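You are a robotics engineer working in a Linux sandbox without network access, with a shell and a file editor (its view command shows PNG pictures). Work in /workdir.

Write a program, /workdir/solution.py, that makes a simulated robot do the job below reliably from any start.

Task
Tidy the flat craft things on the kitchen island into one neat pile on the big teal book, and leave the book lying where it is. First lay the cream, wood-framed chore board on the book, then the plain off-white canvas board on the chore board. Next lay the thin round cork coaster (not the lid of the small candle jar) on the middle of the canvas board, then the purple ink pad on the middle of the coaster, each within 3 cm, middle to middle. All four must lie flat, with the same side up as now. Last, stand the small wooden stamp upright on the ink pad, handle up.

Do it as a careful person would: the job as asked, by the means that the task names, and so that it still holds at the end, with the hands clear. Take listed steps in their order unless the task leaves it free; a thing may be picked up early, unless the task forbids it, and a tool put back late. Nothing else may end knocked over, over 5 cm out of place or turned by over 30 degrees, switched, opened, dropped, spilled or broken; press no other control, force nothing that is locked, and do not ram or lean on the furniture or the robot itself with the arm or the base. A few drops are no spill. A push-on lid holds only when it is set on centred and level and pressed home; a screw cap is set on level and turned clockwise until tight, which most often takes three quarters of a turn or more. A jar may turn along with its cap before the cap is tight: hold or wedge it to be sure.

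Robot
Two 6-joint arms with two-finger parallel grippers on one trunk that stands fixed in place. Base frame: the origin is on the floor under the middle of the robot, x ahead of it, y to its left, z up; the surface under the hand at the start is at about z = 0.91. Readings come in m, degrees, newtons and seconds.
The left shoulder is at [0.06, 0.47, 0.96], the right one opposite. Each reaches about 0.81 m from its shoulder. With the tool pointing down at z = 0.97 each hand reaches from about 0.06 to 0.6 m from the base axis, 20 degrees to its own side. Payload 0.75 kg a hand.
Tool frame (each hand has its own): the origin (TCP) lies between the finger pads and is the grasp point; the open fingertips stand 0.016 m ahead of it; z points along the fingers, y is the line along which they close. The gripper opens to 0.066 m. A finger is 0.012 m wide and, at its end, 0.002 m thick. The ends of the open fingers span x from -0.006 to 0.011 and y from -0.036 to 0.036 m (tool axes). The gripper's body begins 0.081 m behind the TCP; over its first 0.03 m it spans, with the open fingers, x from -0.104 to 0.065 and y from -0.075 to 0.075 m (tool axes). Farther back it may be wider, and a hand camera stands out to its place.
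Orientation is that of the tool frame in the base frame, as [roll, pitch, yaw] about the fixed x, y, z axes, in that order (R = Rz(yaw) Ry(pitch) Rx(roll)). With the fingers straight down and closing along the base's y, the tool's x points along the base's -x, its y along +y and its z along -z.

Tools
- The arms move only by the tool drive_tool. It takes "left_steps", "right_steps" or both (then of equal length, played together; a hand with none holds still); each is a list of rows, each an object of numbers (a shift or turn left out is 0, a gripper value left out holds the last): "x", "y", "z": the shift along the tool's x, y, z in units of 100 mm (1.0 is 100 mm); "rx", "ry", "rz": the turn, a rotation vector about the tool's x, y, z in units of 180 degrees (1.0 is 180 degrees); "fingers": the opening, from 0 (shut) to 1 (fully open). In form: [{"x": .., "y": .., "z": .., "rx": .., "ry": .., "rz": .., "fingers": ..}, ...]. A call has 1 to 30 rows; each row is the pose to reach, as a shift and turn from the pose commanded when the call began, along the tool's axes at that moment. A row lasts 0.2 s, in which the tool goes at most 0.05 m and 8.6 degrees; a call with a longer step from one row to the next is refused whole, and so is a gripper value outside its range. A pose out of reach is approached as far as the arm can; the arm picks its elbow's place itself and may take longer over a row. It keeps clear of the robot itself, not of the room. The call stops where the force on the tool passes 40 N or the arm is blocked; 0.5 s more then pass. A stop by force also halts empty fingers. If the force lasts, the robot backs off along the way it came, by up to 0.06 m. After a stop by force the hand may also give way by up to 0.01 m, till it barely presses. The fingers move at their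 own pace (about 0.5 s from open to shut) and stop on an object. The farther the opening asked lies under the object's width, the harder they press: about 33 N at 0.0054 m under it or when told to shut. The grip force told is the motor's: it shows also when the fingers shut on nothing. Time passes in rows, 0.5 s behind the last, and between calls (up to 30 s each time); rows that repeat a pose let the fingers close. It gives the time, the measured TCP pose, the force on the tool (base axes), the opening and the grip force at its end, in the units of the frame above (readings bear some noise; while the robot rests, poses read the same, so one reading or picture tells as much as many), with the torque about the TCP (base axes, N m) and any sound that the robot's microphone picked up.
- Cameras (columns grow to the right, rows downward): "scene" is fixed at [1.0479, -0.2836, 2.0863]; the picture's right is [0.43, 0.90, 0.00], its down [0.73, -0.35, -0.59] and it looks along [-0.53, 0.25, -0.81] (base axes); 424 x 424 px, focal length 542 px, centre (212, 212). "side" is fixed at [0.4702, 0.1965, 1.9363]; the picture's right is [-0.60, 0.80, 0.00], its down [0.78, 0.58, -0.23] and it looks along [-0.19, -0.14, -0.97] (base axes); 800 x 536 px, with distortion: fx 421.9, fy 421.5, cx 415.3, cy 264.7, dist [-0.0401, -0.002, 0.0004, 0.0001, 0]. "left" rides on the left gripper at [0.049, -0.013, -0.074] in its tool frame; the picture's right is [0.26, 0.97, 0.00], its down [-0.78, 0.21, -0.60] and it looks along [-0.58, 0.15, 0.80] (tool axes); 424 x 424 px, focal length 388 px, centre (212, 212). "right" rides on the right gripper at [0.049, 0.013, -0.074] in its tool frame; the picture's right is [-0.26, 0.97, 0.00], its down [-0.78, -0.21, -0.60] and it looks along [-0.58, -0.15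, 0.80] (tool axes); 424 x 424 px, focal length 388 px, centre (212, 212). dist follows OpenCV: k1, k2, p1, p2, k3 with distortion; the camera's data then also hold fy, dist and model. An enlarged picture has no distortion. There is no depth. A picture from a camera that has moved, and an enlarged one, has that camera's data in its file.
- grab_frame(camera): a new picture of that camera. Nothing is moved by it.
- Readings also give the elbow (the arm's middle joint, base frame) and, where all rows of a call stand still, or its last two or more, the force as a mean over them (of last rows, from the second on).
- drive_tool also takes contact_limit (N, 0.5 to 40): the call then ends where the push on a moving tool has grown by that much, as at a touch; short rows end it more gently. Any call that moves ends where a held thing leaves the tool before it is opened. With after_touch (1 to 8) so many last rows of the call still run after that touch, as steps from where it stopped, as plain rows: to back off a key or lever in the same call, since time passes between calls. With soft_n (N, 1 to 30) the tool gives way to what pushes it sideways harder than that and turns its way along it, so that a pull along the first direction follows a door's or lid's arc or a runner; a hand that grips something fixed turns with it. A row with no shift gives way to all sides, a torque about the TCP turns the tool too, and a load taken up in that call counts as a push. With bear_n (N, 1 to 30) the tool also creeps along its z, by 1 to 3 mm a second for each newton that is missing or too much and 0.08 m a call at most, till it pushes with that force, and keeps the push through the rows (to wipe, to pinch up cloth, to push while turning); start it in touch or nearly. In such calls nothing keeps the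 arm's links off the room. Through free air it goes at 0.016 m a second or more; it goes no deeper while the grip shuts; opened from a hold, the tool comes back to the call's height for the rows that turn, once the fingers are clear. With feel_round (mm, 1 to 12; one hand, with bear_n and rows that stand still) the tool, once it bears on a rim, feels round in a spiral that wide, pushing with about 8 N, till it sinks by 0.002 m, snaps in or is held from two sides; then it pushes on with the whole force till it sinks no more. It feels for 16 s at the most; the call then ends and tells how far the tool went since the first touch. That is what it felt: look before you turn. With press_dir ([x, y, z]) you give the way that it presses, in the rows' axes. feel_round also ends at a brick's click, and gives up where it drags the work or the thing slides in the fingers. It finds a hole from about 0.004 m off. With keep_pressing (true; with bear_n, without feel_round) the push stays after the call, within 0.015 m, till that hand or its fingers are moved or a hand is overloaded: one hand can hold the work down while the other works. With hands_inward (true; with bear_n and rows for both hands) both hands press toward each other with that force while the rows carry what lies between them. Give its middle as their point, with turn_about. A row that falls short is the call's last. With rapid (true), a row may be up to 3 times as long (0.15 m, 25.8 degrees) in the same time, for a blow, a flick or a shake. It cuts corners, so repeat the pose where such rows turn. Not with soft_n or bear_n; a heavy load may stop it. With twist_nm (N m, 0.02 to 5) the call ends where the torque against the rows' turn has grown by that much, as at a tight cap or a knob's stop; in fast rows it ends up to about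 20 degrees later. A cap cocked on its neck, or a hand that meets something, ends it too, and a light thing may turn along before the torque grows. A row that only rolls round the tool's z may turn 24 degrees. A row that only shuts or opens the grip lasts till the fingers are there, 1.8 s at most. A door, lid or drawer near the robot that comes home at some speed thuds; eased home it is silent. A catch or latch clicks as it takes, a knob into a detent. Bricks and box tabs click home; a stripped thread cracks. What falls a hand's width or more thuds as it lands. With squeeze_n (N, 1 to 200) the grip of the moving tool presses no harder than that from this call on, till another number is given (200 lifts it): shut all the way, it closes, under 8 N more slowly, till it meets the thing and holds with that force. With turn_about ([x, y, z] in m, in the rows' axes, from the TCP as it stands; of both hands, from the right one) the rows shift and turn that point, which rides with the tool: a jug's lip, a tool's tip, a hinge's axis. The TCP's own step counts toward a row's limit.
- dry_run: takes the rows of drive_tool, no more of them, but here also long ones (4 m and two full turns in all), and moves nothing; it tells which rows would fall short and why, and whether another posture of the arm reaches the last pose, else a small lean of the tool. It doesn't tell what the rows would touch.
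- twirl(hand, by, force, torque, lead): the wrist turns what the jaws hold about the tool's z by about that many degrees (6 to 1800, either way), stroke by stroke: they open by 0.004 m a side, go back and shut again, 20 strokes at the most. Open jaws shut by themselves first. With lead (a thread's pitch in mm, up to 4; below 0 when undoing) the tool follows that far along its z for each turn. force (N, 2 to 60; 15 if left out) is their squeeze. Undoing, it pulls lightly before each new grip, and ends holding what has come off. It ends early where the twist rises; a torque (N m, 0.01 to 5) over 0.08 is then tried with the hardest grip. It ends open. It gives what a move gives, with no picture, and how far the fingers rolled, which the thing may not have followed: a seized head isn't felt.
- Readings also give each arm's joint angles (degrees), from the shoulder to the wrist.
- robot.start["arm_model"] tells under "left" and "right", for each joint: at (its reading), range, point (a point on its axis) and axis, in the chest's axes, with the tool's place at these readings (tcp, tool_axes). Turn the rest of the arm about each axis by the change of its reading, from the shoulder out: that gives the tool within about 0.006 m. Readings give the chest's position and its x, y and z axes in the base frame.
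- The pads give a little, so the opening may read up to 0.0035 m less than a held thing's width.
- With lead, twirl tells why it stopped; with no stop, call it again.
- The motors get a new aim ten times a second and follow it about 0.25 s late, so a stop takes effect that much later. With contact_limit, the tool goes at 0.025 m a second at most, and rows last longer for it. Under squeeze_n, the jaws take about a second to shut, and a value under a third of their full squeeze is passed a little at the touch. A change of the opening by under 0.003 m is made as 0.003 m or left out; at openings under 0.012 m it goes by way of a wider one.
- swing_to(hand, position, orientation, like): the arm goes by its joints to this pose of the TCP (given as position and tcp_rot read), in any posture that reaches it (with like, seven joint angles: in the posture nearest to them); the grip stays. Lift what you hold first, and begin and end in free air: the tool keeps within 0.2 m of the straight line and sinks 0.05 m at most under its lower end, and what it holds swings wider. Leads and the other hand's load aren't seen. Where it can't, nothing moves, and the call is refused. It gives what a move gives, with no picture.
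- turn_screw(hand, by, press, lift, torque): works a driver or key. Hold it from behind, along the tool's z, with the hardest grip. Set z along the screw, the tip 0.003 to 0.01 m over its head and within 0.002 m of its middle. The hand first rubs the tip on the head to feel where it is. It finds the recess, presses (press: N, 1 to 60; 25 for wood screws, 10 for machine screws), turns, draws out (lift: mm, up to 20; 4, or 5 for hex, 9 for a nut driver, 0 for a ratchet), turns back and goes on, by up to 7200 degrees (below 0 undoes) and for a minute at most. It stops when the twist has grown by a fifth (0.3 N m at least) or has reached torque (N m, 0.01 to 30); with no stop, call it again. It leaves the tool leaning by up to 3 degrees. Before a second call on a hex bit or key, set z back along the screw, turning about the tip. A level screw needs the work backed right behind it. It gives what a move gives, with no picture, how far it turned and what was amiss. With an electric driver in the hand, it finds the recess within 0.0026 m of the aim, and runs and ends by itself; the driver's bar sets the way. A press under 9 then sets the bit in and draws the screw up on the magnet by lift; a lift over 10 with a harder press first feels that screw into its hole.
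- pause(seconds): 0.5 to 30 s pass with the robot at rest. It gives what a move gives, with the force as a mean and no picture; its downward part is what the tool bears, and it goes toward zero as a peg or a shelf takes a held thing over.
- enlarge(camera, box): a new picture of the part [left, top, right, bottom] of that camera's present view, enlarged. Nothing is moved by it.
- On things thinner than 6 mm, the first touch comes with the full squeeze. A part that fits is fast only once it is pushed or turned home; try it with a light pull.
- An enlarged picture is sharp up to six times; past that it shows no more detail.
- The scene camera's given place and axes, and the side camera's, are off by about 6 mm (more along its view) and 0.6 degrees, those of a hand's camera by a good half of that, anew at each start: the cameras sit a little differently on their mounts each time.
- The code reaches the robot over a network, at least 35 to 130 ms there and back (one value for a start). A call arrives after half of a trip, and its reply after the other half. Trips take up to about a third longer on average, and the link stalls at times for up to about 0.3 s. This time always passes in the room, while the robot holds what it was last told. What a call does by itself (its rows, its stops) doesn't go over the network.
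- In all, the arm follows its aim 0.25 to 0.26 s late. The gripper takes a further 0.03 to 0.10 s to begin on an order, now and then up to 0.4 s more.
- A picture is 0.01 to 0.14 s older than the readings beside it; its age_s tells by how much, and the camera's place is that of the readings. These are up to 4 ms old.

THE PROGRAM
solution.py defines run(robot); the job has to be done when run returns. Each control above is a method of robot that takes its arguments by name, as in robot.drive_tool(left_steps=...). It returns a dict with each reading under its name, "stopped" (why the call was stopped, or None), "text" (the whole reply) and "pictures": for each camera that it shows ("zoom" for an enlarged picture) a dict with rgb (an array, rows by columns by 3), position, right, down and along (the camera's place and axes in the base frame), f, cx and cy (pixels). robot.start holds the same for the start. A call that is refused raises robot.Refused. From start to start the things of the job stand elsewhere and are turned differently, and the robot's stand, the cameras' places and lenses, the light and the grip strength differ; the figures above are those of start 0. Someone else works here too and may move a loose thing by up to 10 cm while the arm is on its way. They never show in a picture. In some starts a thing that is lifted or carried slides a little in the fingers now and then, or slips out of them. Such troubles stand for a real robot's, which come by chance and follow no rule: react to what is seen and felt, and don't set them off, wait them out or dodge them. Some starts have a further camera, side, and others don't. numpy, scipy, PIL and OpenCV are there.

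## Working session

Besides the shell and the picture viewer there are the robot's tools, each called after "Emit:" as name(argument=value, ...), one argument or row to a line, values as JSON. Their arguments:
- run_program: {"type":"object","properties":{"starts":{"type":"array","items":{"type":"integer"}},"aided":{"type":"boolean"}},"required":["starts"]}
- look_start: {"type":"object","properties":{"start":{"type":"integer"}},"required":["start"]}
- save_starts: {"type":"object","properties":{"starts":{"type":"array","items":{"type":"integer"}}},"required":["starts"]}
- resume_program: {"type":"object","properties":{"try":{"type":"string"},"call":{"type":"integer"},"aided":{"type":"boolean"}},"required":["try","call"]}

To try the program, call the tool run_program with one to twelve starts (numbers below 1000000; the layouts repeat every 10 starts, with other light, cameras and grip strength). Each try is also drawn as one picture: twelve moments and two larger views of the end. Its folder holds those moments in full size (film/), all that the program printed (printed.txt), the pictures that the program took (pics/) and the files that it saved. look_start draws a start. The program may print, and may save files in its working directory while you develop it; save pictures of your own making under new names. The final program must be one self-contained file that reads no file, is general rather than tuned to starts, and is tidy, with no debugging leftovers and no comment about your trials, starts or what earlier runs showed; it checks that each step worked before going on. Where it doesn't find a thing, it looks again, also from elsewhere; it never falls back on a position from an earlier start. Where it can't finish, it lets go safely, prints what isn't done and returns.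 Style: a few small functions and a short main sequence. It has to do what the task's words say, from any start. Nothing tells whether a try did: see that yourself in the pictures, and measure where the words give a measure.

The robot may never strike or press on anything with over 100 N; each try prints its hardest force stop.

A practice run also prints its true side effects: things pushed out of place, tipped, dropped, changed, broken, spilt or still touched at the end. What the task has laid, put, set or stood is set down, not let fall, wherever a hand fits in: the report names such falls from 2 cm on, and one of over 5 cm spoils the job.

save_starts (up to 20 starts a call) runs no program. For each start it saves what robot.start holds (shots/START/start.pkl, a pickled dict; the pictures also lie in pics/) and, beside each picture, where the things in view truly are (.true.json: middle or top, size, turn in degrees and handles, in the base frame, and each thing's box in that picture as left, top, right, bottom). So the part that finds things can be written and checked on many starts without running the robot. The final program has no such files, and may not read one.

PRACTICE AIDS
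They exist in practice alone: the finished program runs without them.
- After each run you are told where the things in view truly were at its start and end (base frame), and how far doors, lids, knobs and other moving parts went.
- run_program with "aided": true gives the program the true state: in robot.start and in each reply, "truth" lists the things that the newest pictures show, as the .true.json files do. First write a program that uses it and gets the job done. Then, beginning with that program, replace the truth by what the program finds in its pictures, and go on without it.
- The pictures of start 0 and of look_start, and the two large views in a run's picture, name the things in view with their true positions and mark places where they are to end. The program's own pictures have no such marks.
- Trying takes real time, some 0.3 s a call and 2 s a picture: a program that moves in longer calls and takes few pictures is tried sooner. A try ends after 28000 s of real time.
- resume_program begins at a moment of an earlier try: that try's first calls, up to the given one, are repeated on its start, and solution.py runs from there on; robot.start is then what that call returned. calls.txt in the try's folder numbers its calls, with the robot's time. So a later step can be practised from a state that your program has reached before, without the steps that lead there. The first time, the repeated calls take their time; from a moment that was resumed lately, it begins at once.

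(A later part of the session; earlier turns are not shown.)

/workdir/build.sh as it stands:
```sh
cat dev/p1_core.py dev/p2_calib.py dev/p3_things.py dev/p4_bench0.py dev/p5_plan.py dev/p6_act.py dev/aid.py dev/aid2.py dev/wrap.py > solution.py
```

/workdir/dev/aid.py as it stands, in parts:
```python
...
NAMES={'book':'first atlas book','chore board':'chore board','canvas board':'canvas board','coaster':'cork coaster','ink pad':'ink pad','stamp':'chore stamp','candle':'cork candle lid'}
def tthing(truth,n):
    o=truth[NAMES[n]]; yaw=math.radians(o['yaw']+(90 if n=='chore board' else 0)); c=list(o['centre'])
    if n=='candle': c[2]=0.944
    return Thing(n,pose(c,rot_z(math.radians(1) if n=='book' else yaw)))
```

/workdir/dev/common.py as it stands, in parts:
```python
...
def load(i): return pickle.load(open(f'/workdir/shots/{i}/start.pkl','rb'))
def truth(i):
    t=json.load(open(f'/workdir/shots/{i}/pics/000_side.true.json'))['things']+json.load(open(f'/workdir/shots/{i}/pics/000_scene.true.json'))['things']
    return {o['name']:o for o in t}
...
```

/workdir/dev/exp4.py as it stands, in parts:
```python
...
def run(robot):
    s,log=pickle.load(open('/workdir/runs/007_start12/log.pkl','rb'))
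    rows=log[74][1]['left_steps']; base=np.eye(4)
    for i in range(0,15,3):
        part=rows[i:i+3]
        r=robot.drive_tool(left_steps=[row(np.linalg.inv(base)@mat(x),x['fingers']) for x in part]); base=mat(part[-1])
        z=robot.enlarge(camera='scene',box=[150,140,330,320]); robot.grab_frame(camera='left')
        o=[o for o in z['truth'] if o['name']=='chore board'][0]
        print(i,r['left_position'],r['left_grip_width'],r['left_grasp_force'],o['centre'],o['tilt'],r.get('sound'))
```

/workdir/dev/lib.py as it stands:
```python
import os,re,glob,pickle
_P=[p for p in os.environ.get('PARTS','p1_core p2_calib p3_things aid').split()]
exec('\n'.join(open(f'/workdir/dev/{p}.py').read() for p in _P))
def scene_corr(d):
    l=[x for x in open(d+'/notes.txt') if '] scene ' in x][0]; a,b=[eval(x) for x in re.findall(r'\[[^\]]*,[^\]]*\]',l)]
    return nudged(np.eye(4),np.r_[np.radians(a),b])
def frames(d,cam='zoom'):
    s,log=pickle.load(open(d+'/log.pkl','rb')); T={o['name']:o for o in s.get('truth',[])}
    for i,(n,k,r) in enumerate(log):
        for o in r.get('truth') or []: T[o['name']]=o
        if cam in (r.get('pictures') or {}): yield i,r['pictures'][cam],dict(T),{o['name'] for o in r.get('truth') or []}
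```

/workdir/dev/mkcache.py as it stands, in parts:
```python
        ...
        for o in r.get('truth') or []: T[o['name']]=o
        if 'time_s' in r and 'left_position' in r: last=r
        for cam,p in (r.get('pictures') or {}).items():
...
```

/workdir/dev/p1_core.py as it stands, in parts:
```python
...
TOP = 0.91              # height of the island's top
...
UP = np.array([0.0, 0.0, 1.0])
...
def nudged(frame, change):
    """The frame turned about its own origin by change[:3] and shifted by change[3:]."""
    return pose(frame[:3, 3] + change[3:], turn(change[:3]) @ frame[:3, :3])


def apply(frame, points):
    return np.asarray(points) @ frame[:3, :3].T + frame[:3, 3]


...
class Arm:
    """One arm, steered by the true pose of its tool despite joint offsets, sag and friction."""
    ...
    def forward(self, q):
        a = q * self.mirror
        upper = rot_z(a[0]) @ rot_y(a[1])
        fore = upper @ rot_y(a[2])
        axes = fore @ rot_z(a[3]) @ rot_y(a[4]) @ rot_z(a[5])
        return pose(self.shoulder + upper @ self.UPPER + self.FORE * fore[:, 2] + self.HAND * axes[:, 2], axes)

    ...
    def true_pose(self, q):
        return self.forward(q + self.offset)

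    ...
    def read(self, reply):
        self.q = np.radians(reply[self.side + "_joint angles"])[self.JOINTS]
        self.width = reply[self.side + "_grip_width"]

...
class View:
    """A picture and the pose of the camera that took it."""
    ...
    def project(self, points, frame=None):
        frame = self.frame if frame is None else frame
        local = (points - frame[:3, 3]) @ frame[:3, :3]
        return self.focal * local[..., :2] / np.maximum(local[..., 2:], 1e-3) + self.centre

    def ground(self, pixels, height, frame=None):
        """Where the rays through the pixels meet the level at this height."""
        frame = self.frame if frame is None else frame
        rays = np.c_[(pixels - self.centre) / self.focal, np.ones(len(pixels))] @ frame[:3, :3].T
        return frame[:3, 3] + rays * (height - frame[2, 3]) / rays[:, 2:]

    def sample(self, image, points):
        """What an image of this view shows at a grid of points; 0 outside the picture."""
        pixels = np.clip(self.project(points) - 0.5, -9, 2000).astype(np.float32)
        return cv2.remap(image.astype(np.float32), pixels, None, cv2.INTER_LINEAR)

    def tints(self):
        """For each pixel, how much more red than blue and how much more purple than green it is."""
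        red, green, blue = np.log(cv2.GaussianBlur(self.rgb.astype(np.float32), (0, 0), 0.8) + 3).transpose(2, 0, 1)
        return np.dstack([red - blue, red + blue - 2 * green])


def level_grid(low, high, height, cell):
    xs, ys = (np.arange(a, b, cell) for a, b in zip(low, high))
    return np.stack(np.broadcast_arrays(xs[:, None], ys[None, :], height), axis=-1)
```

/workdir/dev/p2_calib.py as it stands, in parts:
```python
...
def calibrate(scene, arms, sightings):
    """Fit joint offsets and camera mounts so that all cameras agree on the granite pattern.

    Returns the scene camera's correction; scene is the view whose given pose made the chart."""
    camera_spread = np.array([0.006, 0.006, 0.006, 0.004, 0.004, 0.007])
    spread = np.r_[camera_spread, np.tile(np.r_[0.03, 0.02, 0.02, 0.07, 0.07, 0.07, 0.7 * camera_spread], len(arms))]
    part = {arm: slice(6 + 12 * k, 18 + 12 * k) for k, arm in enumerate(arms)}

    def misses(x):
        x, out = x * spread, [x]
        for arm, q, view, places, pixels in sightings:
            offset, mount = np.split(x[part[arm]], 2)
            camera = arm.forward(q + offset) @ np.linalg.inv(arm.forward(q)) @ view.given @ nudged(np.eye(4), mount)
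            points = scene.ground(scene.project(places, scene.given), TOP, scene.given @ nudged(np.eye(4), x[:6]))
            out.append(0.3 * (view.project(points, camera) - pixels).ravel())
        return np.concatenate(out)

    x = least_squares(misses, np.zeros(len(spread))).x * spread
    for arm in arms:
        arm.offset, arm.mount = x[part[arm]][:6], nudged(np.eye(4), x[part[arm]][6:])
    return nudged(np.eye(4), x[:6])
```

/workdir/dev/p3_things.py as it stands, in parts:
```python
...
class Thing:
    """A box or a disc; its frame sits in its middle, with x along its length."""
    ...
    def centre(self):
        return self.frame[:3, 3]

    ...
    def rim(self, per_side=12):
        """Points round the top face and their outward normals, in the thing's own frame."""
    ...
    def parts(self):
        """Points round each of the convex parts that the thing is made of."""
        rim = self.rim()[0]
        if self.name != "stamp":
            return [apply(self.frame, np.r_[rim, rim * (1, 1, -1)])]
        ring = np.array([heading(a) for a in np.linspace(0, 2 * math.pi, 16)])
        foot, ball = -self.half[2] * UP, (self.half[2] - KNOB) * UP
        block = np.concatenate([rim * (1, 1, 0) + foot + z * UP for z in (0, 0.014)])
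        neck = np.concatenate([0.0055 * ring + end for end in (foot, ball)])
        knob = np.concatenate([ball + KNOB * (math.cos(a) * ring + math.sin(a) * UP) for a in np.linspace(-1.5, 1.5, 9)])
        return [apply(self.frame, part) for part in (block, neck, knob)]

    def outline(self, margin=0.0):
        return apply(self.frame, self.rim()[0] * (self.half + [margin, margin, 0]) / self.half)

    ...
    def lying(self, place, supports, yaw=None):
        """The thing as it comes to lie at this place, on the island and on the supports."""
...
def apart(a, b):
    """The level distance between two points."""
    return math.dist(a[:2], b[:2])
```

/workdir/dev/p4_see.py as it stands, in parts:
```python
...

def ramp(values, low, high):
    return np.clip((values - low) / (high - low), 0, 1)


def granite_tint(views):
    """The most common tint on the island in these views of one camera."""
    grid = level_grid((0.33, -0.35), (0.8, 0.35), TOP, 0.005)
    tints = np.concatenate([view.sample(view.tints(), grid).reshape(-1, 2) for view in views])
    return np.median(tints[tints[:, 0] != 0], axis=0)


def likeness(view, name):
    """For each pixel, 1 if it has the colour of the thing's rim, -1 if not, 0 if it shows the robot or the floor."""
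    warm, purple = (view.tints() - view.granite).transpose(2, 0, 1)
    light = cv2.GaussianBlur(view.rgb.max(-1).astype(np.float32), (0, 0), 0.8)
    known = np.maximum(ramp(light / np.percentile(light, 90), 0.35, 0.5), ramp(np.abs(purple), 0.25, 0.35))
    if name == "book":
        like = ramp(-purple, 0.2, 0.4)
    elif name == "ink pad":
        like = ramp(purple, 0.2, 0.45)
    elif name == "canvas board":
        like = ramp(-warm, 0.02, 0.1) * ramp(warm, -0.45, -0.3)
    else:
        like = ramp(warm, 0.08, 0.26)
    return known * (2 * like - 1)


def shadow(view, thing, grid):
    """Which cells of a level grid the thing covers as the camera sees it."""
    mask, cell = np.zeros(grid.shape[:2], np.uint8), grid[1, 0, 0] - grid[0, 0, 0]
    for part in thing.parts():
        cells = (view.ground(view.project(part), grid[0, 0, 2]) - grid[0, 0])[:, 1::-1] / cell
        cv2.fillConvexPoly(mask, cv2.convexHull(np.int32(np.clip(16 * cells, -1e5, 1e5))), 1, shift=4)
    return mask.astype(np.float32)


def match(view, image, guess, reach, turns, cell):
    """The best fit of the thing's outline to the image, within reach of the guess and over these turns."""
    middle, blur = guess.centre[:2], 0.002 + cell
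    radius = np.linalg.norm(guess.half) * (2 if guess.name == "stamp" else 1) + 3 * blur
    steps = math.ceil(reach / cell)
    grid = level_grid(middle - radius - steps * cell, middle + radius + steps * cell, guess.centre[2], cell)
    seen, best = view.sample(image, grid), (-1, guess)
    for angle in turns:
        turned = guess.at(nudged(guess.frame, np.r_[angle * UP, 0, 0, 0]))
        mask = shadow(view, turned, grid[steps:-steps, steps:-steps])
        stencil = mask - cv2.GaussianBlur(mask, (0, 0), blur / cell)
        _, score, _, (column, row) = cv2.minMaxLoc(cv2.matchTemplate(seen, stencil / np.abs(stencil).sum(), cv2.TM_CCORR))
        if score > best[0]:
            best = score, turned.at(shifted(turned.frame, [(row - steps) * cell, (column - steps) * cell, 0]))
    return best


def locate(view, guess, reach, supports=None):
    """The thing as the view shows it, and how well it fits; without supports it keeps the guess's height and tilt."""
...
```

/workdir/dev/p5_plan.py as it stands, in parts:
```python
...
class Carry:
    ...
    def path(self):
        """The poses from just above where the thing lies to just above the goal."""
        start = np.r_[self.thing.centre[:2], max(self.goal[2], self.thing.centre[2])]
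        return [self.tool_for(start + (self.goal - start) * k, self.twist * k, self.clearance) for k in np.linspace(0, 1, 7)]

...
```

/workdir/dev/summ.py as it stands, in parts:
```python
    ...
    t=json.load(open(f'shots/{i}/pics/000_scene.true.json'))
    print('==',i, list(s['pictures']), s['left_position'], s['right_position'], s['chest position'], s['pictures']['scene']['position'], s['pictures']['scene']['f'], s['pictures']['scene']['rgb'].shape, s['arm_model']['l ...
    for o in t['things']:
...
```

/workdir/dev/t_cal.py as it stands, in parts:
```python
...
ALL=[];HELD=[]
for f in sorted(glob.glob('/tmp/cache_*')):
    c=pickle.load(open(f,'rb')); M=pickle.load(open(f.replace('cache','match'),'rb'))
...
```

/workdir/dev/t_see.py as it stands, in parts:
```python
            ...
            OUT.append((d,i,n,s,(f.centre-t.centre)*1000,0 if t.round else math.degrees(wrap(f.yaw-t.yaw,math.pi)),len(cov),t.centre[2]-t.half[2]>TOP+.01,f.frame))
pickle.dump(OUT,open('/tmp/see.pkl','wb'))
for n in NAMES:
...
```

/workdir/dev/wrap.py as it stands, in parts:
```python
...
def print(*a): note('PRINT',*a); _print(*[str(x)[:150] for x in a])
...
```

```bash
cd /workdir; python3 - <<'E'
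s=open('dev/p3_things.py').read()
s=s.replace('''        rim = self.rim()[0]
        if self.name != "stamp":
            return [apply(self.frame, np.r_[rim, rim * (1, 1, -1)])]
''','''        rim = self.rim()[0]
        if self.name != "stamp":
            coloured = 0.02 if self.name == "candle" else 2 * self.half[2]
            return [apply(self.frame, np.r_[rim, rim - coloured * UP])]
''').replace('Points round each of the convex parts that the thing is made of.','Points round each of the convex parts by which the thing is known; of the candle, that is its lid.')
open('dev/p3_things.py','w').write(s)
E
cat > /tmp/a.py <<'E'
import os; os.environ['PARTS']='p1_core p2_calib p3_things p4_see aid'
exec(open('/workdir/dev/lib.py').read())
np.set_printoptions(precision=0,suppress=True,linewidth=200)
sys_=__import__('sys'); sys_.path.insert(0,'/workdir/dev'); import common
R={n:[] for n in NAMES}
def cases():
    for i in range(20): yield i,common.load(i)['pictures']['scene'],common.truth(i)
    for d in sorted(glob.glob('/workdir/runs/00[67]_*')):
        _,p,T,_=next(frames(d,'scene')); yield d[-7:],p,T
for i,p,T in cases():
    v=View(p); v.granite=granite_tint([v]); out=[]
    for n in NAMES:
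        if NAMES[n] not in T: continue
        t=tthing(T,n); g=t.lying((0.5,0.03),[]); im=likeness(v,n)
        turns=[0] if t.round else np.radians(np.arange(-90,90,6))
        s,f=match(v,im,g,0.5,turns,0.003)
        m=np.zeros((424,424),np.uint8); cv2.fillConvexPoly(m,cv2.convexHull(np.int32(v.project(np.concatenate(t.parts())))),1); m=cv2.dilate(m,np.ones((15,15)))
        s2,f2=match(v,np.where(m,-1,im),g,0.5,turns,0.003)
        R[n].append((s,s2)); out.append(f'{n[:5]} {s*100:.0f}/{s2*100:.0f}'+('' if apart(f.centre,t.centre)<.035 else ' BAD'+str(f.centre[:2]*100)))
    print(i,*out)
E
time python3 /tmp/a.py
```

```text
0 book 40/11 chore 41/15 canva 58/34 coast 65/25 ink p 66/40 stamp 46/46 BAD[82. 16.] candl 55/30
1 book 41/14 chore 47/18 canva 37/28 coast 49/24 ink p 42/29 stamp 40/34 candl 46/39
2 book 47/16 chore 55/14 canva 53/39 coast 62/27 ink p 55/26 stamp 37/33 candl 43/41
3 book 33/11 chore 37/19 canva 69/30 coast 62/31 ink p 62/27 stamp 38/28 candl 38/38 BAD[ 44. -36.]
4 book 42/12 chore 38/15 canva 45/27 coast 63/24 ink p 50/29 stamp 38/34 candl 45/36
5 book 44/14 chore 46/18 canva 45/31 coast 53/27 ink p 50/29 stamp 38/33 candl 50/34
6 book 44/15 chore 47/18 canva 52/39 coast 55/20 ink p 59/26 stamp 44/33 candl 39/35
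7 book 36/13 chore 30/20 canva 53/34 coast 65/32 ink p 61/33 stamp 36/36 BAD[87. 15.] candl 43/38
8 book 34/12 chore 37/16 canva 45/27 coast 52/30 ink p 54/26 stamp 30/30 candl 41/38 BAD[ 50. -32.]
9 book 42/13 chore 50/18 canva 49/32 coast 51/18 ink p 55/27 stamp 39/32 candl 38/32 BAD[ 49. -35.]
10 book 38/14 BAD[41. 12.] chore 34/18 canva 43/41 coast 64/23 ink p 65/40 stamp 53/53 BAD[82. 18.] candl 56/30
11 book 37/15 chore 37/18 canva 48/48 coast 61/25 ink p 63/41 stamp 56/56 BAD[82. 10.] candl 42/33
12 book 32/13 chore 41/19 canva 46/44 coast 64/22 ink p 60/40 stamp 56/56 BAD[83. 11.] candl 49/34
13 book 52/13 chore 46/12 canva 62/29 coast 65/25 ink p 65/16 stamp 39/34
14 book 37/13 chore 24/18 canva 51/36 coast 67/27 ink p 60/40 stamp 55/55 BAD[82. 14.] candl 43/37
15 book 41/11 chore 41/15 canva 47/32 coast 56/26 ink p 63/25 stamp 36/34 candl 50/33
16 book 28/14 chore 21/21 BAD[ 90. -14.] canva 52/45 coast 57/31 ink p 48/40 stamp 51/51 BAD[80. 20.] candl 54/38
17 book 57/11 chore 41/16 canva 54/31 coast 60/29 ink p 50/27 stamp 24/24 BAD[ 80. -26.] candl 38/38 BAD[ 49. -28.]
18 book 35/13 chore 36/18 canva 55/41 coast 64/28 ink p 63/41 stamp 52/52 BAD[81. 14.] candl 43/35
19 book 43/15 chore 55/18 canva 62/37 coast 57/20 ink p 57/26 stamp 39/33 candl 36/34 BAD[ 50. -31.]
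_start1 book 41/14 chore 45/18 canva 37/28 coast 49/24 ink p 42/29 stamp 40/34 candl 46/39
_start3 book 32/11 chore 37/19 canva 69/30 coast 63/32 ink p 62/27 stamp 39/28 candl 38/38 BAD[ 44. -36.]
_start6 book 42/15 chore 48/19 canva 52/39 coast 54/20 ink p 59/26 stamp 45/32 candl 39/35
_start9 book 42/13 chore 50/18 canva 50/32 coast 51/18 ink p 55/27 stamp 39/32 candl 38/32 BAD[ 49. -35.]
start10 book 37/14 BAD[41. 12.] chore 32/18 canva 43/41 coast 64/23 ink p 65/40 stamp 52/52 BAD[82. 18.] candl 56/30
start11 book 37/14 chore 39/18 canva 48/48 BAD[79. -5.] coast 61/26 ink p 63/41 stamp 56/56 BAD[82. 10.] candl 42/33
start12 book 32/13 chore 41/19 canva 44/44 coast 64/22 ink p 60/40 stamp 56/56 BAD[83. 11.] candl 48/35
start14 book 37/13 chore 24/18 canva 51/36 coast 67/27 ink p 60/40 stamp 55/55 BAD[82. 14.] candl 43/38
start15 book 40/11 chore 41/15 canva 47/31 coast 57/27 ink p 63/25 stamp 36/34 candl 49/33
start16 book 28/14 BAD[40. 16.] chore 21/21 canva 51/45 coast 57/31 ink p 48/40 stamp 51/51 BAD[80. 20.] candl 54/38
start17 book 56/11 chore 40/16 canva 54/31 coast 60/30 ink p 51/27 stamp 23/23 BAD[ 80. -26.] candl 38/38 BAD[ 49. -28.]
start18 book 35/13 chore 37/18 canva 54/41 coast 63/28 ink p 63/41 stamp 52/52 BAD[81. 14.] candl 43/36
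real	0m19.537s
user	0m18.261s
sys	0m1.585s
```

```bash
cd /workdir; cat > /tmp/a.py <<'E'
import os; os.environ['PARTS']='p1_core p2_calib p3_things p4_see aid'
exec(open('/workdir/dev/lib.py').read())
import matplotlib; matplotlib.use('Agg'); import matplotlib.pyplot as plt
E
python3 /tmp/a.py 2>&1 | tail -1; cat > /tmp/a.py <<'E'
import os; os.environ['PARTS']='p1_core p2_calib p3_things p4_see aid'
exec(open('/workdir/dev/lib.py').read())
np.set_printoptions(precision=2,suppress=True,linewidth=200)
D={}
for d in sorted(glob.glob('/workdir/runs/00[67]_*')):
    C=scene_corr(d); F=list(frames(d))[:3]; V=[View(f[1],C) for f in F]; G=granite_tint(V); T=F[2][2]
    for v in V:
        t3=np.dstack([v.tints()-G,v.rgb.max(-1)/np.percentile(v.rgb.max(-1),90)]); taken=np.zeros((424,424),np.uint8)
        for n in NAMES:
            t=tthing(T,n); u=v.project(t.outline())
            cv2.fillConvexPoly(taken,cv2.convexHull(np.int32(v.project(np.concatenate(t.parts())))),1)
            if u.min()<0 or u.max()>424: continue
            _,f=locate(v,t,0.02); m=np.zeros((424,424),np.uint8)
            for p in f.parts(): cv2.fillConvexPoly(m,cv2.convexHull(np.int32(v.project(p))),1)
            e=cv2.erode(m,np.ones((5,5)))
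            if n=='chore board':
                inner=cv2.erode(m,np.ones((13,13))); D.setdefault('cream',[]).append(np.percentile(t3[cv2.erode(m,np.ones((25,25)))>0],[10,50,90],axis=0)); e=e&~inner
            D.setdefault(n,[]).append(np.percentile(t3[e>0],[10,50,90],axis=0))
        b=T['first atlas book']['centre']; g=level_grid((b[0]-.14,b[1]-.3),(b[0]+.18,b[1]+.3),TOP,.003); s=v.sample(t3,g); ok=(s[...,2]>0)&(v.sample(cv2.dilate(taken,np.ones((15,15))),g)==0)
        if ok.sum()>500: D.setdefault('granite',[]).append(np.percentile(s[ok],[3,50,97],axis=0))
        g=level_grid((b[0]+.29,b[1]-.11),(b[0]+.31,b[1]-.07),TOP,.002); s=v.sample(t3,g); ok=s[...,2]>0
        if ok.sum()>50: D.setdefault('paper',[]).append(np.percentile(s[ok],[10,50,90],axis=0))
        g=level_grid((0.1,-.3),(0.22,.3),TOP,.003); s=v.sample(t3,g); ok=s[...,2]>0
        if ok.sum()>50: D.setdefault('robot',[]).append(np.percentile(s[ok],[10,50,90],axis=0))
for n,x in D.items():
    x=np.array(x); print(n.ljust(13),*[f'{lab} lo {x[:,0,k].min():.2f} med {x[:,1,k].min():.2f}..{x[:,1,k].max():.2f} hi {x[:,2,k].max():.2f} |' for k,lab in enumerate(('warm','purp','light'))])
E
time python3 /tmp/a.py
```

```text
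ModuleNotFoundError: No module named 'matplotlib'Traceback (most recent call last):
  File "/tmp/a.py", line 13, in <module>
    _,f=locate(v,t,0.02); m=np.zeros((424,424),np.uint8)
        ~~~~~~^^^^^^^^^^
  File "<string>", line 545, in locate
  File "<string>", line 503, in likeness
AttributeError: 'View' object has no attribute 'granite'

real	0m0.489s
user	0m0.573s
sys	0m0.087s
```

```bash
cd /workdir; sed -i 's/^        t3=np.dstack/        v.granite=G; t3=np.dstack/' /tmp/a.py; time python3 /tmp/a.py
```

```text
cream         warm lo -0.10 med -0.08..-0.03 hi -0.02 | purp lo -0.03 med -0.02..-0.01 hi 0.01 | light lo 0.91 med 1.00..1.12 hi 1.13 |
chore board   warm lo -0.08 med 0.28..0.39 hi 0.55 | purp lo -0.13 med -0.10..-0.06 hi 0.00 | light lo 0.48 med 0.88..0.99 hi 1.15 |
ink pad       warm lo -0.69 med -0.50..-0.35 hi -0.32 | purp lo 0.41 med 0.51..1.06 hi 1.48 | light lo 0.28 med 0.30..0.44 hi 0.67 |
stamp         warm lo 0.27 med 0.38..0.49 hi 0.62 | purp lo -0.12 med -0.06..-0.01 hi 0.03 | light lo 0.30 med 0.58..0.78 hi 0.96 |
granite       warm lo -0.34 med -0.04..0.07 hi 0.13 | purp lo -0.03 med -0.01..0.02 hi 0.04 | light lo 0.62 med 0.80..0.97 hi 1.29 |
robot         warm lo -0.36 med -0.32..-0.18 hi -0.16 | purp lo 0.04 med 0.08..0.13 hi 0.17 | light lo 0.13 med 0.16..0.21 hi 0.22 |
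canvas board  warm lo -0.16 med -0.14..-0.10 hi -0.09 | purp lo 0.03 med 0.04..0.05 hi 0.06 | light lo 0.82 med 0.86..1.01 hi 1.09 |
coaster       warm lo 0.40 med 0.49..0.60 hi 0.67 | purp lo -0.12 med -0.09..-0.01 hi 0.04 | light lo 0.75 med 0.79..0.96 hi 1.01 |
candle        warm lo 0.42 med 0.56..0.70 hi 0.86 | purp lo -0.09 med -0.06..0.04 hi 0.10 | light lo 0.53 med 0.85..0.98 hi 1.03 |
paper         warm lo -0.20 med -0.20..-0.16 hi -0.15 | purp lo 0.13 med 0.14..0.15 hi 0.16 | light lo 0.93 med 0.94..1.01 hi 1.02 |
book          warm lo -1.05 med -0.99..-0.96 hi -0.72 | purp lo -0.93 med -0.87..-0.85 hi -0.68 | light lo 0.37 med 0.56..0.58 hi 0.60 |
real	0m5.963s
user	0m5.717s
sys	0m0.365s
```

```bash
cd /workdir; python3 - <<'E'
s=open('dev/p4_see.py').read()
a=s.index('def likeness'); b=s.index('def shadow')
s=s[:a]+'''def likeness(view, name):
    """For each pixel, 1 if it has the colour of the thing's rim, -1 if not, 0 if it shows the robot or the floor."""
    tints, (low, high, soft) = view.tints() - view.granite, TINTS[name]
    like = ramp(np.minimum(tints - low, high - tints).min(-1), -soft, soft)
    light = cv2.GaussianBlur(view.rgb.max(-1).astype(np.float32), (0, 0), 0.8)
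    known = np.maximum(ramp(light / np.percentile(light, 90), 0.3, 0.45), ramp(np.abs(tints[..., 1]), 0.25, 0.35))
    return known * (2 * like - 1)


'''+s[b:]
s=s.replace('def ramp','''TINTS = {                       # lowest and highest tints of a thing's rim, against the granite's, and their blur
    "book": ((-1.6, -1.5), (-0.35, -0.35), 0.1),
    "chore board": ((0.15, -0.25), (0.75, 0.15), 0.06),
    "canvas board": ((-0.25, -0.04), (-0.055, 0.1), 0.025),
    "coaster": ((0.26, -0.25), (0.9, 0.15), 0.08),
    "ink pad": ((-1.0, 0.35), (-0.05, 1.9), 0.08),
    "stamp": ((0.21, -0.22), (0.8, 0.15), 0.06),
    "candle": ((0.3, -0.25), (1.0, 0.2), 0.08),
}


def ramp''',1)
s=s.replace('middle, blur = guess.centre[:2], 0.002 + cell','middle = guess.centre[:2]').replace('+ 3 * blur','+ 8 * cell')
s=s.replace('stencil = mask - cv2.GaussianBlur(mask, (0, 0), blur / cell)','stencil = cv2.GaussianBlur(mask, (0, 0), 1) - cv2.GaussianBlur(mask, (0, 0), 3)')
open('dev/p4_see.py','w').write(s)
E
cat > dev/t_glob.py <<'E'
import os; os.environ['PARTS']='p1_core p2_calib p3_things p4_see aid'
exec(open('/workdir/dev/lib.py').read())
np.set_printoptions(precision=0,suppress=True,linewidth=200)
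sys_=__import__('sys'); sys_.path.insert(0,'/workdir/dev'); import common
R={n:[] for n in NAMES}
def cases():
    for i in range(20): yield i,common.load(i)['pictures']['scene'],common.truth(i)
for i,p,T in cases():
    v=View(p); v.granite=granite_tint([v]); out=[]
    for n in NAMES:
        if NAMES[n] not in T: continue
        t=tthing(T,n); g=t.lying((0.5,0.03),[]); im=likeness(v,n)
        turns=[0] if t.round else np.radians(np.arange(-90,90,6))
        s,f=match(v,im,g,0.5,turns,0.003)
        m=np.zeros((424,424),np.uint8); cv2.fillConvexPoly(m,cv2.convexHull(np.int32(v.project(np.concatenate(t.parts())))),1); m=cv2.dilate(m,np.ones((15,15)))
        s2,f2=match(v,np.where(m,-1,im),g,0.5,turns,0.003)
        R[n].append((s,s2)); out.append(f'{n[:5]} {s*100:.0f}/{s2*100:.0f}'+('' if apart(f.centre,t.centre)<.035 else ' BAD'+str(f.centre[:2]*100)))
    print(i,*out)
E
python3 dev/t_glob.py;  python3 dev/t_see.py 2 runs/00[67]_*
```

```text
0 book 62/16 chore 43/19 canva 89/37 coast 90/35 ink p 89/25 stamp 58/52 candl 82/55
1 book 56/18 chore 62/31 canva 60/27 coast 68/40 ink p 71/27 stamp 59/49 candl 79/79 BAD[ 48. -27.]
2 book 70/21 chore 61/26 canva 76/30 coast 83/44 ink p 80/24 stamp 54/46 candl 76/76 BAD[ 45. -27.]
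3 book 50/14 chore 38/18 canva 86/32 coast 88/50 ink p 85/22 stamp 54/38 candl 66/66 BAD[ 43. -37.]
4 book 62/15 chore 48/18 canva 75/34 coast 83/36 ink p 80/22 stamp 61/55 candl 70/65
5 book 58/19 chore 56/21 canva 79/31 coast 70/41 ink p 79/26 stamp 61/50 candl 72/63
6 book 64/21 chore 55/29 canva 75/29 coast 79/33 ink p 83/24 stamp 65/50 candl 64/65
7 book 49/15 chore 36/20 canva 77/31 coast 86/42 ink p 87/23 stamp 47/41 candl 71/71 BAD[ 48. -33.]
8 book 46/14 chore 53/27 canva 70/28 coast 72/44 ink p 82/25 stamp 49/47 candl 74/59 BAD[ 50. -32.]
9 book 64/15 chore 61/29 canva 80/36 coast 72/30 ink p 78/24 stamp 62/47 candl 61/52 BAD[ 50. -34.]
10 book 49/17 BAD[40. 12.] chore 39/18 canva 77/40 coast 87/33 ink p 88/25 stamp 79/53 candl 75/59
11 book 53/20 chore 45/27 canva 79/25 coast 85/35 ink p 89/25 stamp 77/53 candl 69/63
12 book 44/18 chore 52/19 canva 64/36 coast 83/32 ink p 84/25 stamp 73/55 candl 68/64
13 book 76/19 chore 49/19 canva 88/27 coast 91/43 ink p 87/16 stamp 63/53
14 book 51/15 chore 32/17 BAD[45. 24.] canva 80/29 coast 87/37 ink p 87/25 stamp 65/52 candl 69/69 BAD[ 41. -34.]
15 book 58/15 chore 49/17 canva 79/33 coast 77/36 ink p 88/24 stamp 58/53 candl 77/57
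16 book 46/14 BAD[40. 16.] chore 29/29 canva 76/37 coast 80/43 ink p 76/29 stamp 67/43 candl 69/69 BAD[ 48. -32.]
17 book 78/15 chore 50/28 canva 77/31 coast 85/46 ink p 76/20 stamp 38/38 BAD[ 45. -28.] candl 73/73 BAD[ 49. -29.]
18 book 52/15 chore 48/25 canva 79/41 coast 87/36 ink p 90/24 stamp 65/54 candl 69/63
19 book 67/21 chore 65/31 canva 87/31 coast 78/33 ink p 83/24 stamp 60/51 candl 61/56 BAD[ 49. -32.]
chore board   0 54 bad 0 score [34.4 37.6 58.4] mean [-2.   0.4  0.  -0. ] sd [2.7 3.3 0.  0.6] []
chore board   1 54 bad 0 score [39.5 44.6 57.5] mean [-2.  -0.1  0.  -0. ] sd [3.1 3.1 0.  0.7] []
canvas board  0 35 bad 0 score [24.  34.9 60.7] mean [-3.1 -0.2  0.  -0.1] sd [4.4 3.5 0.  0.6] []
canvas board  1 63 bad 2 score [39.6 42.6 62.2] mean [-1.6  0.6  0.   0.1] sd [2.6 2.5 0.  0.5] [('14', 174, 0.43), ('14', 213, 0.41)]
coaster       0 47 bad 0 score [36.  57.3 66.4] mean [-3.2 -0.1  0.   0. ] sd [3.2 3.  0.  0. ] []
coaster       1 59 bad 0 score [38.3 43.3 57.6] mean [-3.1  1.   0.   0. ] sd [2.8 2.7 0.  0. ] []
ink pad       0 45 bad 1 score [56.  67.4 78.6] mean [-1.4  0.9  0.  -0.1] sd [3.4 3.6 0.  0.7] [('t9', 5, 0.78)]
ink pad       1 33 bad 0 score [53.6 58.2 63.5] mean [-3.7  0.6  0.  -0.3] sd [1.6 2.2 0.  0.8] []
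stamp         0 69 bad 1 score [27.  50.  72.7] mean [-2.2 -0.6  0.   0.1] sd [2.4 4.1 0.  3.7] [('t9', 99, 0.27)]
stamp         1 11 bad 0 score [33.2 41.8 56.6] mean [-2.8  0.2 -0.1  6.2] sd [1.2 1.8 0.3 2.6] []
candle        0 2 bad 0 score [51.2 51.2 51.4] mean [-6.1 -1.6  0.   0. ] sd [1.1 5.1 0.  0. ] []
```

```bash
cd /workdir; cat > dev/show.py <<'E'
import os; os.environ['PARTS']='p1_core p2_calib p3_things p4_see aid'
exec(open('/workdir/dev/lib.py').read())
import sys
OUT=pickle.load(open('/tmp/see.pkl','rb')); sel=[o for o in OUT if eval(sys.argv[1])][:int(sys.argv[2]) if len(sys.argv)>2 else 5]; ims=[]
for o in sel:
    d=o[0]; C=scene_corr(d); F=list(frames(d)); G=granite_tint([View(f[1],C) for f in F[:3]])
    i,p,T,_=[f for f in F if f[0]==o[1]][0]; v=View(p,C); v.granite=G; im=p['rgb'].copy(); L=np.repeat(np.uint8(127+127*likeness(v,o[2]))[...,None],3,-1)
    for t,c in((tthing(T,o[2]),(0,255,0)),(Thing(o[2],o[8]),(255,0,0))):
        for part in t.parts():
            for I in(im,L): cv2.polylines(I,[cv2.convexHull(np.int32(v.project(part)))],True,c,1)
    cv2.putText(im,f'{d[-7:]} {i} {o[3]:.2f}',(5,20),0,.6,(255,255,0)); ims.append(cv2.resize(np.vstack([im,L]),None,fx=.75,fy=.75,interpolation=cv2.INTER_AREA))
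cv2.imwrite('/tmp/s.png',np.hstack(ims)[...,::-1])
E
python3 dev/show.py "np.linalg.norm(o[4])>10 or o[3]<0.3"
```

```text
(no output)
```

View /tmp/s.png

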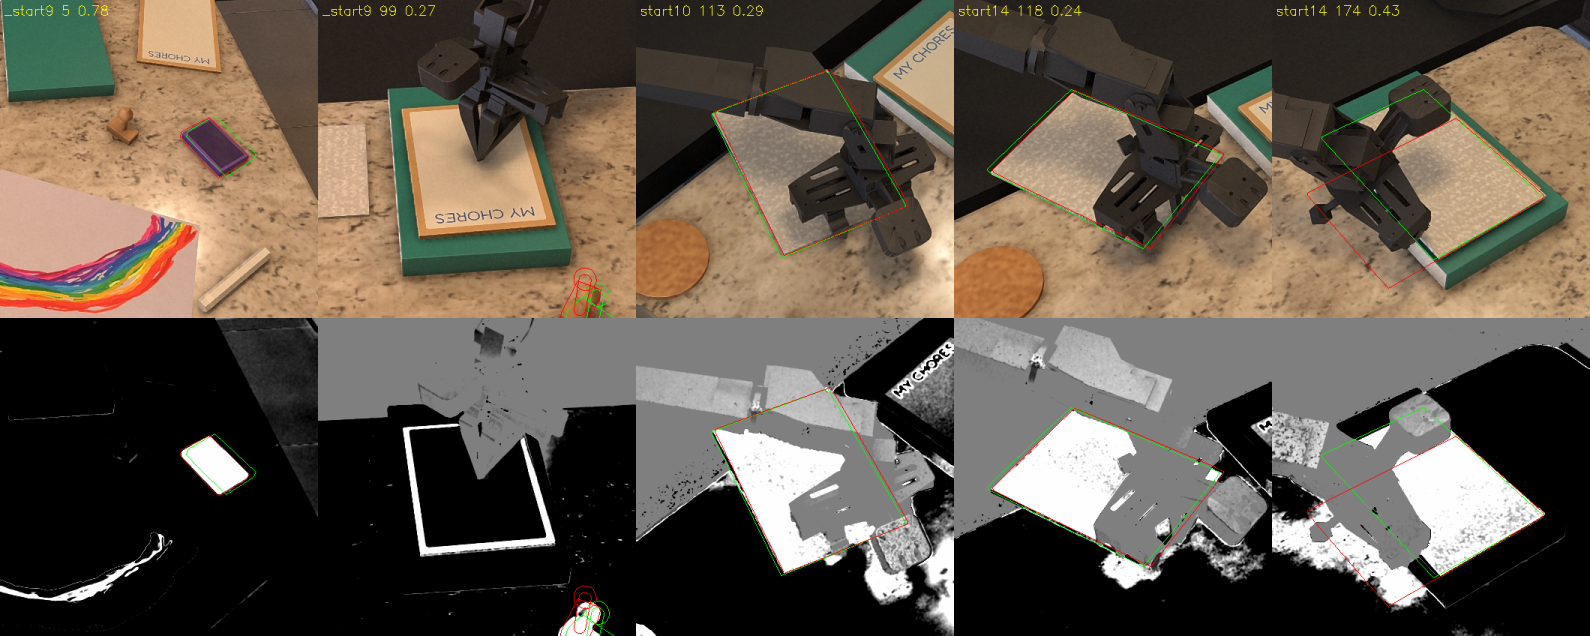

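```bash
cd /workdir; python3 - <<'E'
s=open('dev/p4_see.py').read()
s=s.replace('''    known = np.maximum(ramp(light / np.percentile(light, 90), 0.3, 0.45), ramp(np.abs(tints[..., 1]), 0.25, 0.35))
''','''    colourful = np.maximum(tints[..., 0] + 0.1, np.abs(tints[..., 1]))
    known = np.maximum(ramp(light / np.percentile(light, 90), 0.5, 0.7), ramp(colourful, 0.25, 0.35))
''').replace('0 if it shows the robot or the floor','0 if it is too dull and dark to tell')
open('dev/p4_see.py','w').write(s)
s=open('dev/p2_calib.py').read()
s=s.replace('np.r_[0.03, 0.02, 0.02, 0.07, 0.07, 0.07, 0.7 * camera_spread]','np.r_[JS, 0.7 * camera_spread]').replace('0.3 * (view.project','WS * (view.project')
open('/tmp/p2_try.py','w').write(s)
E
cat > /tmp/a.py <<'E'
import os; os.environ['PARTS']='p1_core p2_calib p3_things p4_see aid'
exec(open('/workdir/dev/lib.py').read()); exec(open('/tmp/p2_try.py').read())
import sys,types
np.set_printoptions(precision=1,suppress=True,linewidth=200)
D=[]
for f in sorted(glob.glob('/tmp/cache_*')):
    c=pickle.load(open(f,'rb')); M=pickle.load(open(f.replace('cache','match'),'rb'))
    V=[View(z[0]) for z in c['zoom']]; G=granite_tint(V); T=c['zoom'][2][1]; obs=[]
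    for v in V:
        v.granite=G
        for n in ('chore board','canvas board','coaster','ink pad'):
            t=tthing(T,n); u=v.project(t.outline())
            if u.min()<8 or u.max()>416: continue
            obs.append((t.centre,locate(v,t,0.04)[1].centre))
    D.append((c,M,V[0],np.array(obs)))
for JS,WS in [([.03,.02,.02,.07,.07,.07],.3),([.01,.005,.008,.05,.04,.05],.3),([.01,.005,.008,.05,.04,.05],.15),([.01,.005,.008,.05,.04,.05],.07),([.006,.004,.006,.05,.04,.05],.15),([.03,.02,.02,.07,.07,.07],.1)]:
    E=[];L=[];OF=[]
    for c,M,scene,obs in D:
        rb=types.SimpleNamespace(start=c['start']); A={s:Arm(rb,s) for s in('left','right')}; S=[]
        for h,m in zip(c['hand'],M):
            a=A[h[1]]; a.read(h[3])
            if m: S.append((a,a.q,View(h[2]),*m))
        corr=calibrate(scene,list(A.values()),S[:8]); OF+=[np.degrees(a.offset) for a in A.values()]
        P=np.array([scene.ground(scene.project(o[1][None]),o[1][2],scene.given@corr)[0] for o in obs]); E.append((P-obs[:,0])[:,:2]*1000)
        for a,q,v,*m in S[8:]:
            if len(m[0])<40: continue
            pts=scene.ground(scene.project(m[0],scene.given),TOP,scene.given@corr); tool=a.true_pose(q); rel=np.linalg.inv(a.forward(q))@v.given@a.mount
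            L.append(least_squares(lambda x:np.r_[(v.project(pts,nudged(tool,x)@rel)-m[1]).ravel()*.5,x[:3]/.01,x[3:]/.01],np.zeros(6),x_scale=.01).x[3:]*1000)
    print(JS,WS,'mean',np.concatenate(E).mean(0),'rms',np.sqrt((np.concatenate(E)**2).mean(0)),'max',np.abs(np.concatenate(E)).max(0),'later rms',np.sqrt(np.mean(np.square(L),0)),'offs',np.mean(OF,0),np.std(OF,0))
E
time python3 /tmp/a.py
```

```text
[0.03, 0.02, 0.02, 0.07, 0.07, 0.07] 0.3 mean [-1.9  0.1] rms [3.8 3.3] max [6.8 8.2] later rms [0.6 0.9 0.8] offs [-0.  -0.1  0.2  0.2  0.3 -1.1] [0.8 0.2 0.3 2.1 1.2 2.1]
[0.01, 0.005, 0.008, 0.05, 0.04, 0.05] 0.3 mean [-1.6 -0.2] rms [3.7 3.4] max [6.6 8.6] later rms [0.5 0.8 0.8] offs [-0.1 -0.   0.1  0.2  0.3 -1.1] [0.8 0.1 0.2 2.2 1.2 2.1]
[0.01, 0.005, 0.008, 0.05, 0.04, 0.05] 0.15 mean [-1.6 -0.2] rms [3.6 3.3] max [6.3 7.9] later rms [0.6 0.9 0.9] offs [-0.1  0.   0.1  0.2  0.3 -1.1] [0.8 0.1 0.2 2.1 1.2 2.1]
[0.01, 0.005, 0.008, 0.05, 0.04, 0.05] 0.07 mean [-1.7 -0.2] rms [3.7 3.4] max [6.3 7. ] later rms [0.8 0.9 0.8] offs [-0.   0.   0.1  0.2  0.3 -1.1] [0.7 0.1 0.1 2.1 1.2 2.1]
[0.006, 0.004, 0.006, 0.05, 0.04, 0.05] 0.15 mean [-1.6 -0.2] rms [3.7 3.4] max [6.6 7.9] later rms [0.6 0.9 0.9] offs [-0.1  0.   0.1  0.2  0.3 -1.1] [0.7 0.1 0.2 2.1 1.2 2.1]
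[0.03, 0.02, 0.02, 0.07, 0.07, 0.07] 0.1 mean [-1.9 -0. ] rms [3.8 3. ] max [6.8 6.9] later rms [0.6 0.8 1. ] offs [-0.  -0.   0.1  0.2  0.3 -1.1] [0.8 0.3 0.3 2.1 1.2 2.1]
real	0m19.346s
user	0m33.403s
sys	0m0.517s
```

```bash
cd /workdir; grep -H "PRINT" runs/00[67]_*/notes.txt | cut -c6-120; cat > /tmp/a.py <<'E'
exec(open('/workdir/dev/lib.py').read())
np.set_printoptions(precision=3,suppress=True,linewidth=200)
for d in sorted(glob.glob('/workdir/runs/00[4567]_*')):
    if not os.path.exists(d+'/log.pkl'): continue
    s,log=pickle.load(open(d+'/log.pkl','rb')); T={o['name']:(o,0) for o in s.get('truth',[])}; low={}
    tips=[]
    for i,(n,k,r) in enumerate(log):
        if 'left_position' in r: tips.append((i,np.array([r['left_position'],r['right_position']]),max(r['left_grasp_force'],r['right_grasp_force']),r['time_s']))
        for o in r.get('truth') or []:
            if 'centre' not in o or o['name'] not in T: T[o['name']]=(o,i); continue
            p,j=T[o['name']]; dd=np.subtract(o['centre'],p['centre'])
            if np.linalg.norm(dd)>.012:
                tt=[t for t in tips if t[0]>=j-2]
                if tt and min(t[1][:,2].min() for t in tt)>max(p['centre'][2],o['centre'][2])+.03: print(d[-11:],j,i,tt[0][3],tt[-1][3],o['name'],p['centre'],dd,o['yaw']-p['yaw'])
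            T[o['name']]=(o,i)
E
python3 /tmp/a.py
```

```text
006_start1/notes.txt:[100] PRINT the chore board doesn't follow the fingers
006_start1/notes.txt:[116] PRINT the chore board doesn't follow the fingers
006_start1/notes.txt:[180] PRINT the coaster doesn't follow the fingers
006_start1/notes.txt:[193] PRINT the coaster doesn't follow the fingers
006_start1/notes.txt:[204] PRINT the coaster doesn't follow the fingers
006_start1/notes.txt:[216] PRINT the coaster doesn't follow the fingers
006_start1/notes.txt:[227] PRINT the coaster doesn't follow the fingers
006_start1/notes.txt:[238] PRINT the coaster doesn't follow the fingers
006_start1/notes.txt:[238] PRINT failed coaster
006_start3/notes.txt:[39] PRINT the chore board has moved
006_start3/notes.txt:[159] PRINT the coaster doesn't follow the fingers
006_start3/notes.txt:[171] PRINT the coaster doesn't follow the fingers
006_start3/notes.txt:[305] PRINT done
006_start6/notes.txt:[47] PRINT the chore board doesn't follow the fingers
006_start6/notes.txt:[98] PRINT the chore board doesn't follow the fingers
006_start6/notes.txt:[166] PRINT the coaster doesn't follow the fingers
006_start6/notes.txt:[177] PRINT the coaster doesn't follow the fingers
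006_start6/notes.txt:[188] PRINT the coaster doesn't follow the fingers
006_start6/notes.txt:[199] PRINT the coaster doesn't follow the fingers
006_start6/notes.txt:[210] PRINT the coaster doesn't follow the fingers
006_start6/notes.txt:[221] PRINT the coaster doesn't follow the fingers
006_start6/notes.txt:[221] PRINT failed coaster
006_start9/notes.txt:[102] PRINT the chore board doesn't follow the fingers
006_start9/notes.txt:[188] PRINT the coaster doesn't follow the fingers
006_start9/notes.txt:[201] PRINT the coaster doesn't follow the fingers
006_start9/notes.txt:[213] PRINT the coaster doesn't follow the fingers
006_start9/notes.txt:[224] PRINT the coaster doesn't follow the fingers
006_start9/notes.txt:[235] PRINT the coaster doesn't follow the fingers
006_start9/notes.txt:[250] PRINT the coaster doesn't follow the fingers
006_start9/notes.txt:[250] PRINT failed coaster
007_start10/notes.txt:[88] PRINT the chore board has moved
007_start10/notes.txt:[303] PRINT done
007_start11/notes.txt:[283] PRINT done
007_start12/notes.txt:[150] PRINT no move chore board
007_start14/notes.txt:[241] PRINT failed canvas board
007_start15/notes.txt:[307] PRINT done
007_start16/notes.txt:[283] PRINT done
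007_start17/notes.txt:[309] PRINT done
007_start18/notes.txt:[46] PRINT the chore board doesn't follow the fingers
007_start18/notes.txt:[232] PRINT missed the ink pad
007_start18/notes.txt:[250] PRINT missed the ink pad
007_start18/notes.txt:[269] PRINT missed the ink pad
007_start18/notes.txt:[288] PRINT missed the ink pad
007_start18/notes.txt:[293] PRINT no move ink pad
/004_start3 107 108 114.8 117.6 cork coaster [0.382, -0.343, 0.913] [0.032 0.007 0.   ] -2.0
/004_start3 108 109 114.8 118.6 cork coaster [0.414, -0.336, 0.913] [0.059 0.015 0.   ] 0.0
/005_start1 96 97 107.4 108.7 canvas board [0.376, 0.03, 0.982] [-0.002 -0.001 -0.036] -360.0
/005_start2 100 101 118.7 120.0 canvas board [0.367, 0.076, 0.984] [-0.003 -0.001 -0.038] 1.0
/005_start9 92 93 107.2 108.3 canvas board [0.425, -0.014, 0.984] [-0.001 -0.004 -0.038] 0.0
/005_start9 95 96 108.3 116.5 cork coaster [0.448, -0.356, 0.913] [0.041 0.035 0.   ] -2.0
/006_start3 36 37 41.9 43.8 chore board [0.407, 0.263, 0.913] [ 0.005 -0.018  0.   ] 0.0
/006_start9 157 158 151.4 152.8 canvas board [0.426, -0.006, 0.966] [ 0.001 -0.002 -0.02 ] 0.0
007_start10 85 86 87.7 89.3 chore board [0.431, 0.08, 0.941] [-0.05  -0.014  0.   ] 0.0
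007_start10 222 223 223.1 227.6 canvas board [0.416, 0.074, 0.946] [-0.02  -0.006  0.   ] 359.0
007_start11 193 194 188.3 192.6 canvas board [0.422, 0.034, 0.946] [-0.029  0.     0.   ] 0.0
007_start12 111 112 133.4 136.7 canvas board [0.343, -0.103, 0.971] [0.093 0.181 0.   ] -6.0
007_start15 67 68 71.3 75.7 chore board [0.321, 0.314, 0.989] [ 0.099 -0.236 -0.002] -72.0
```

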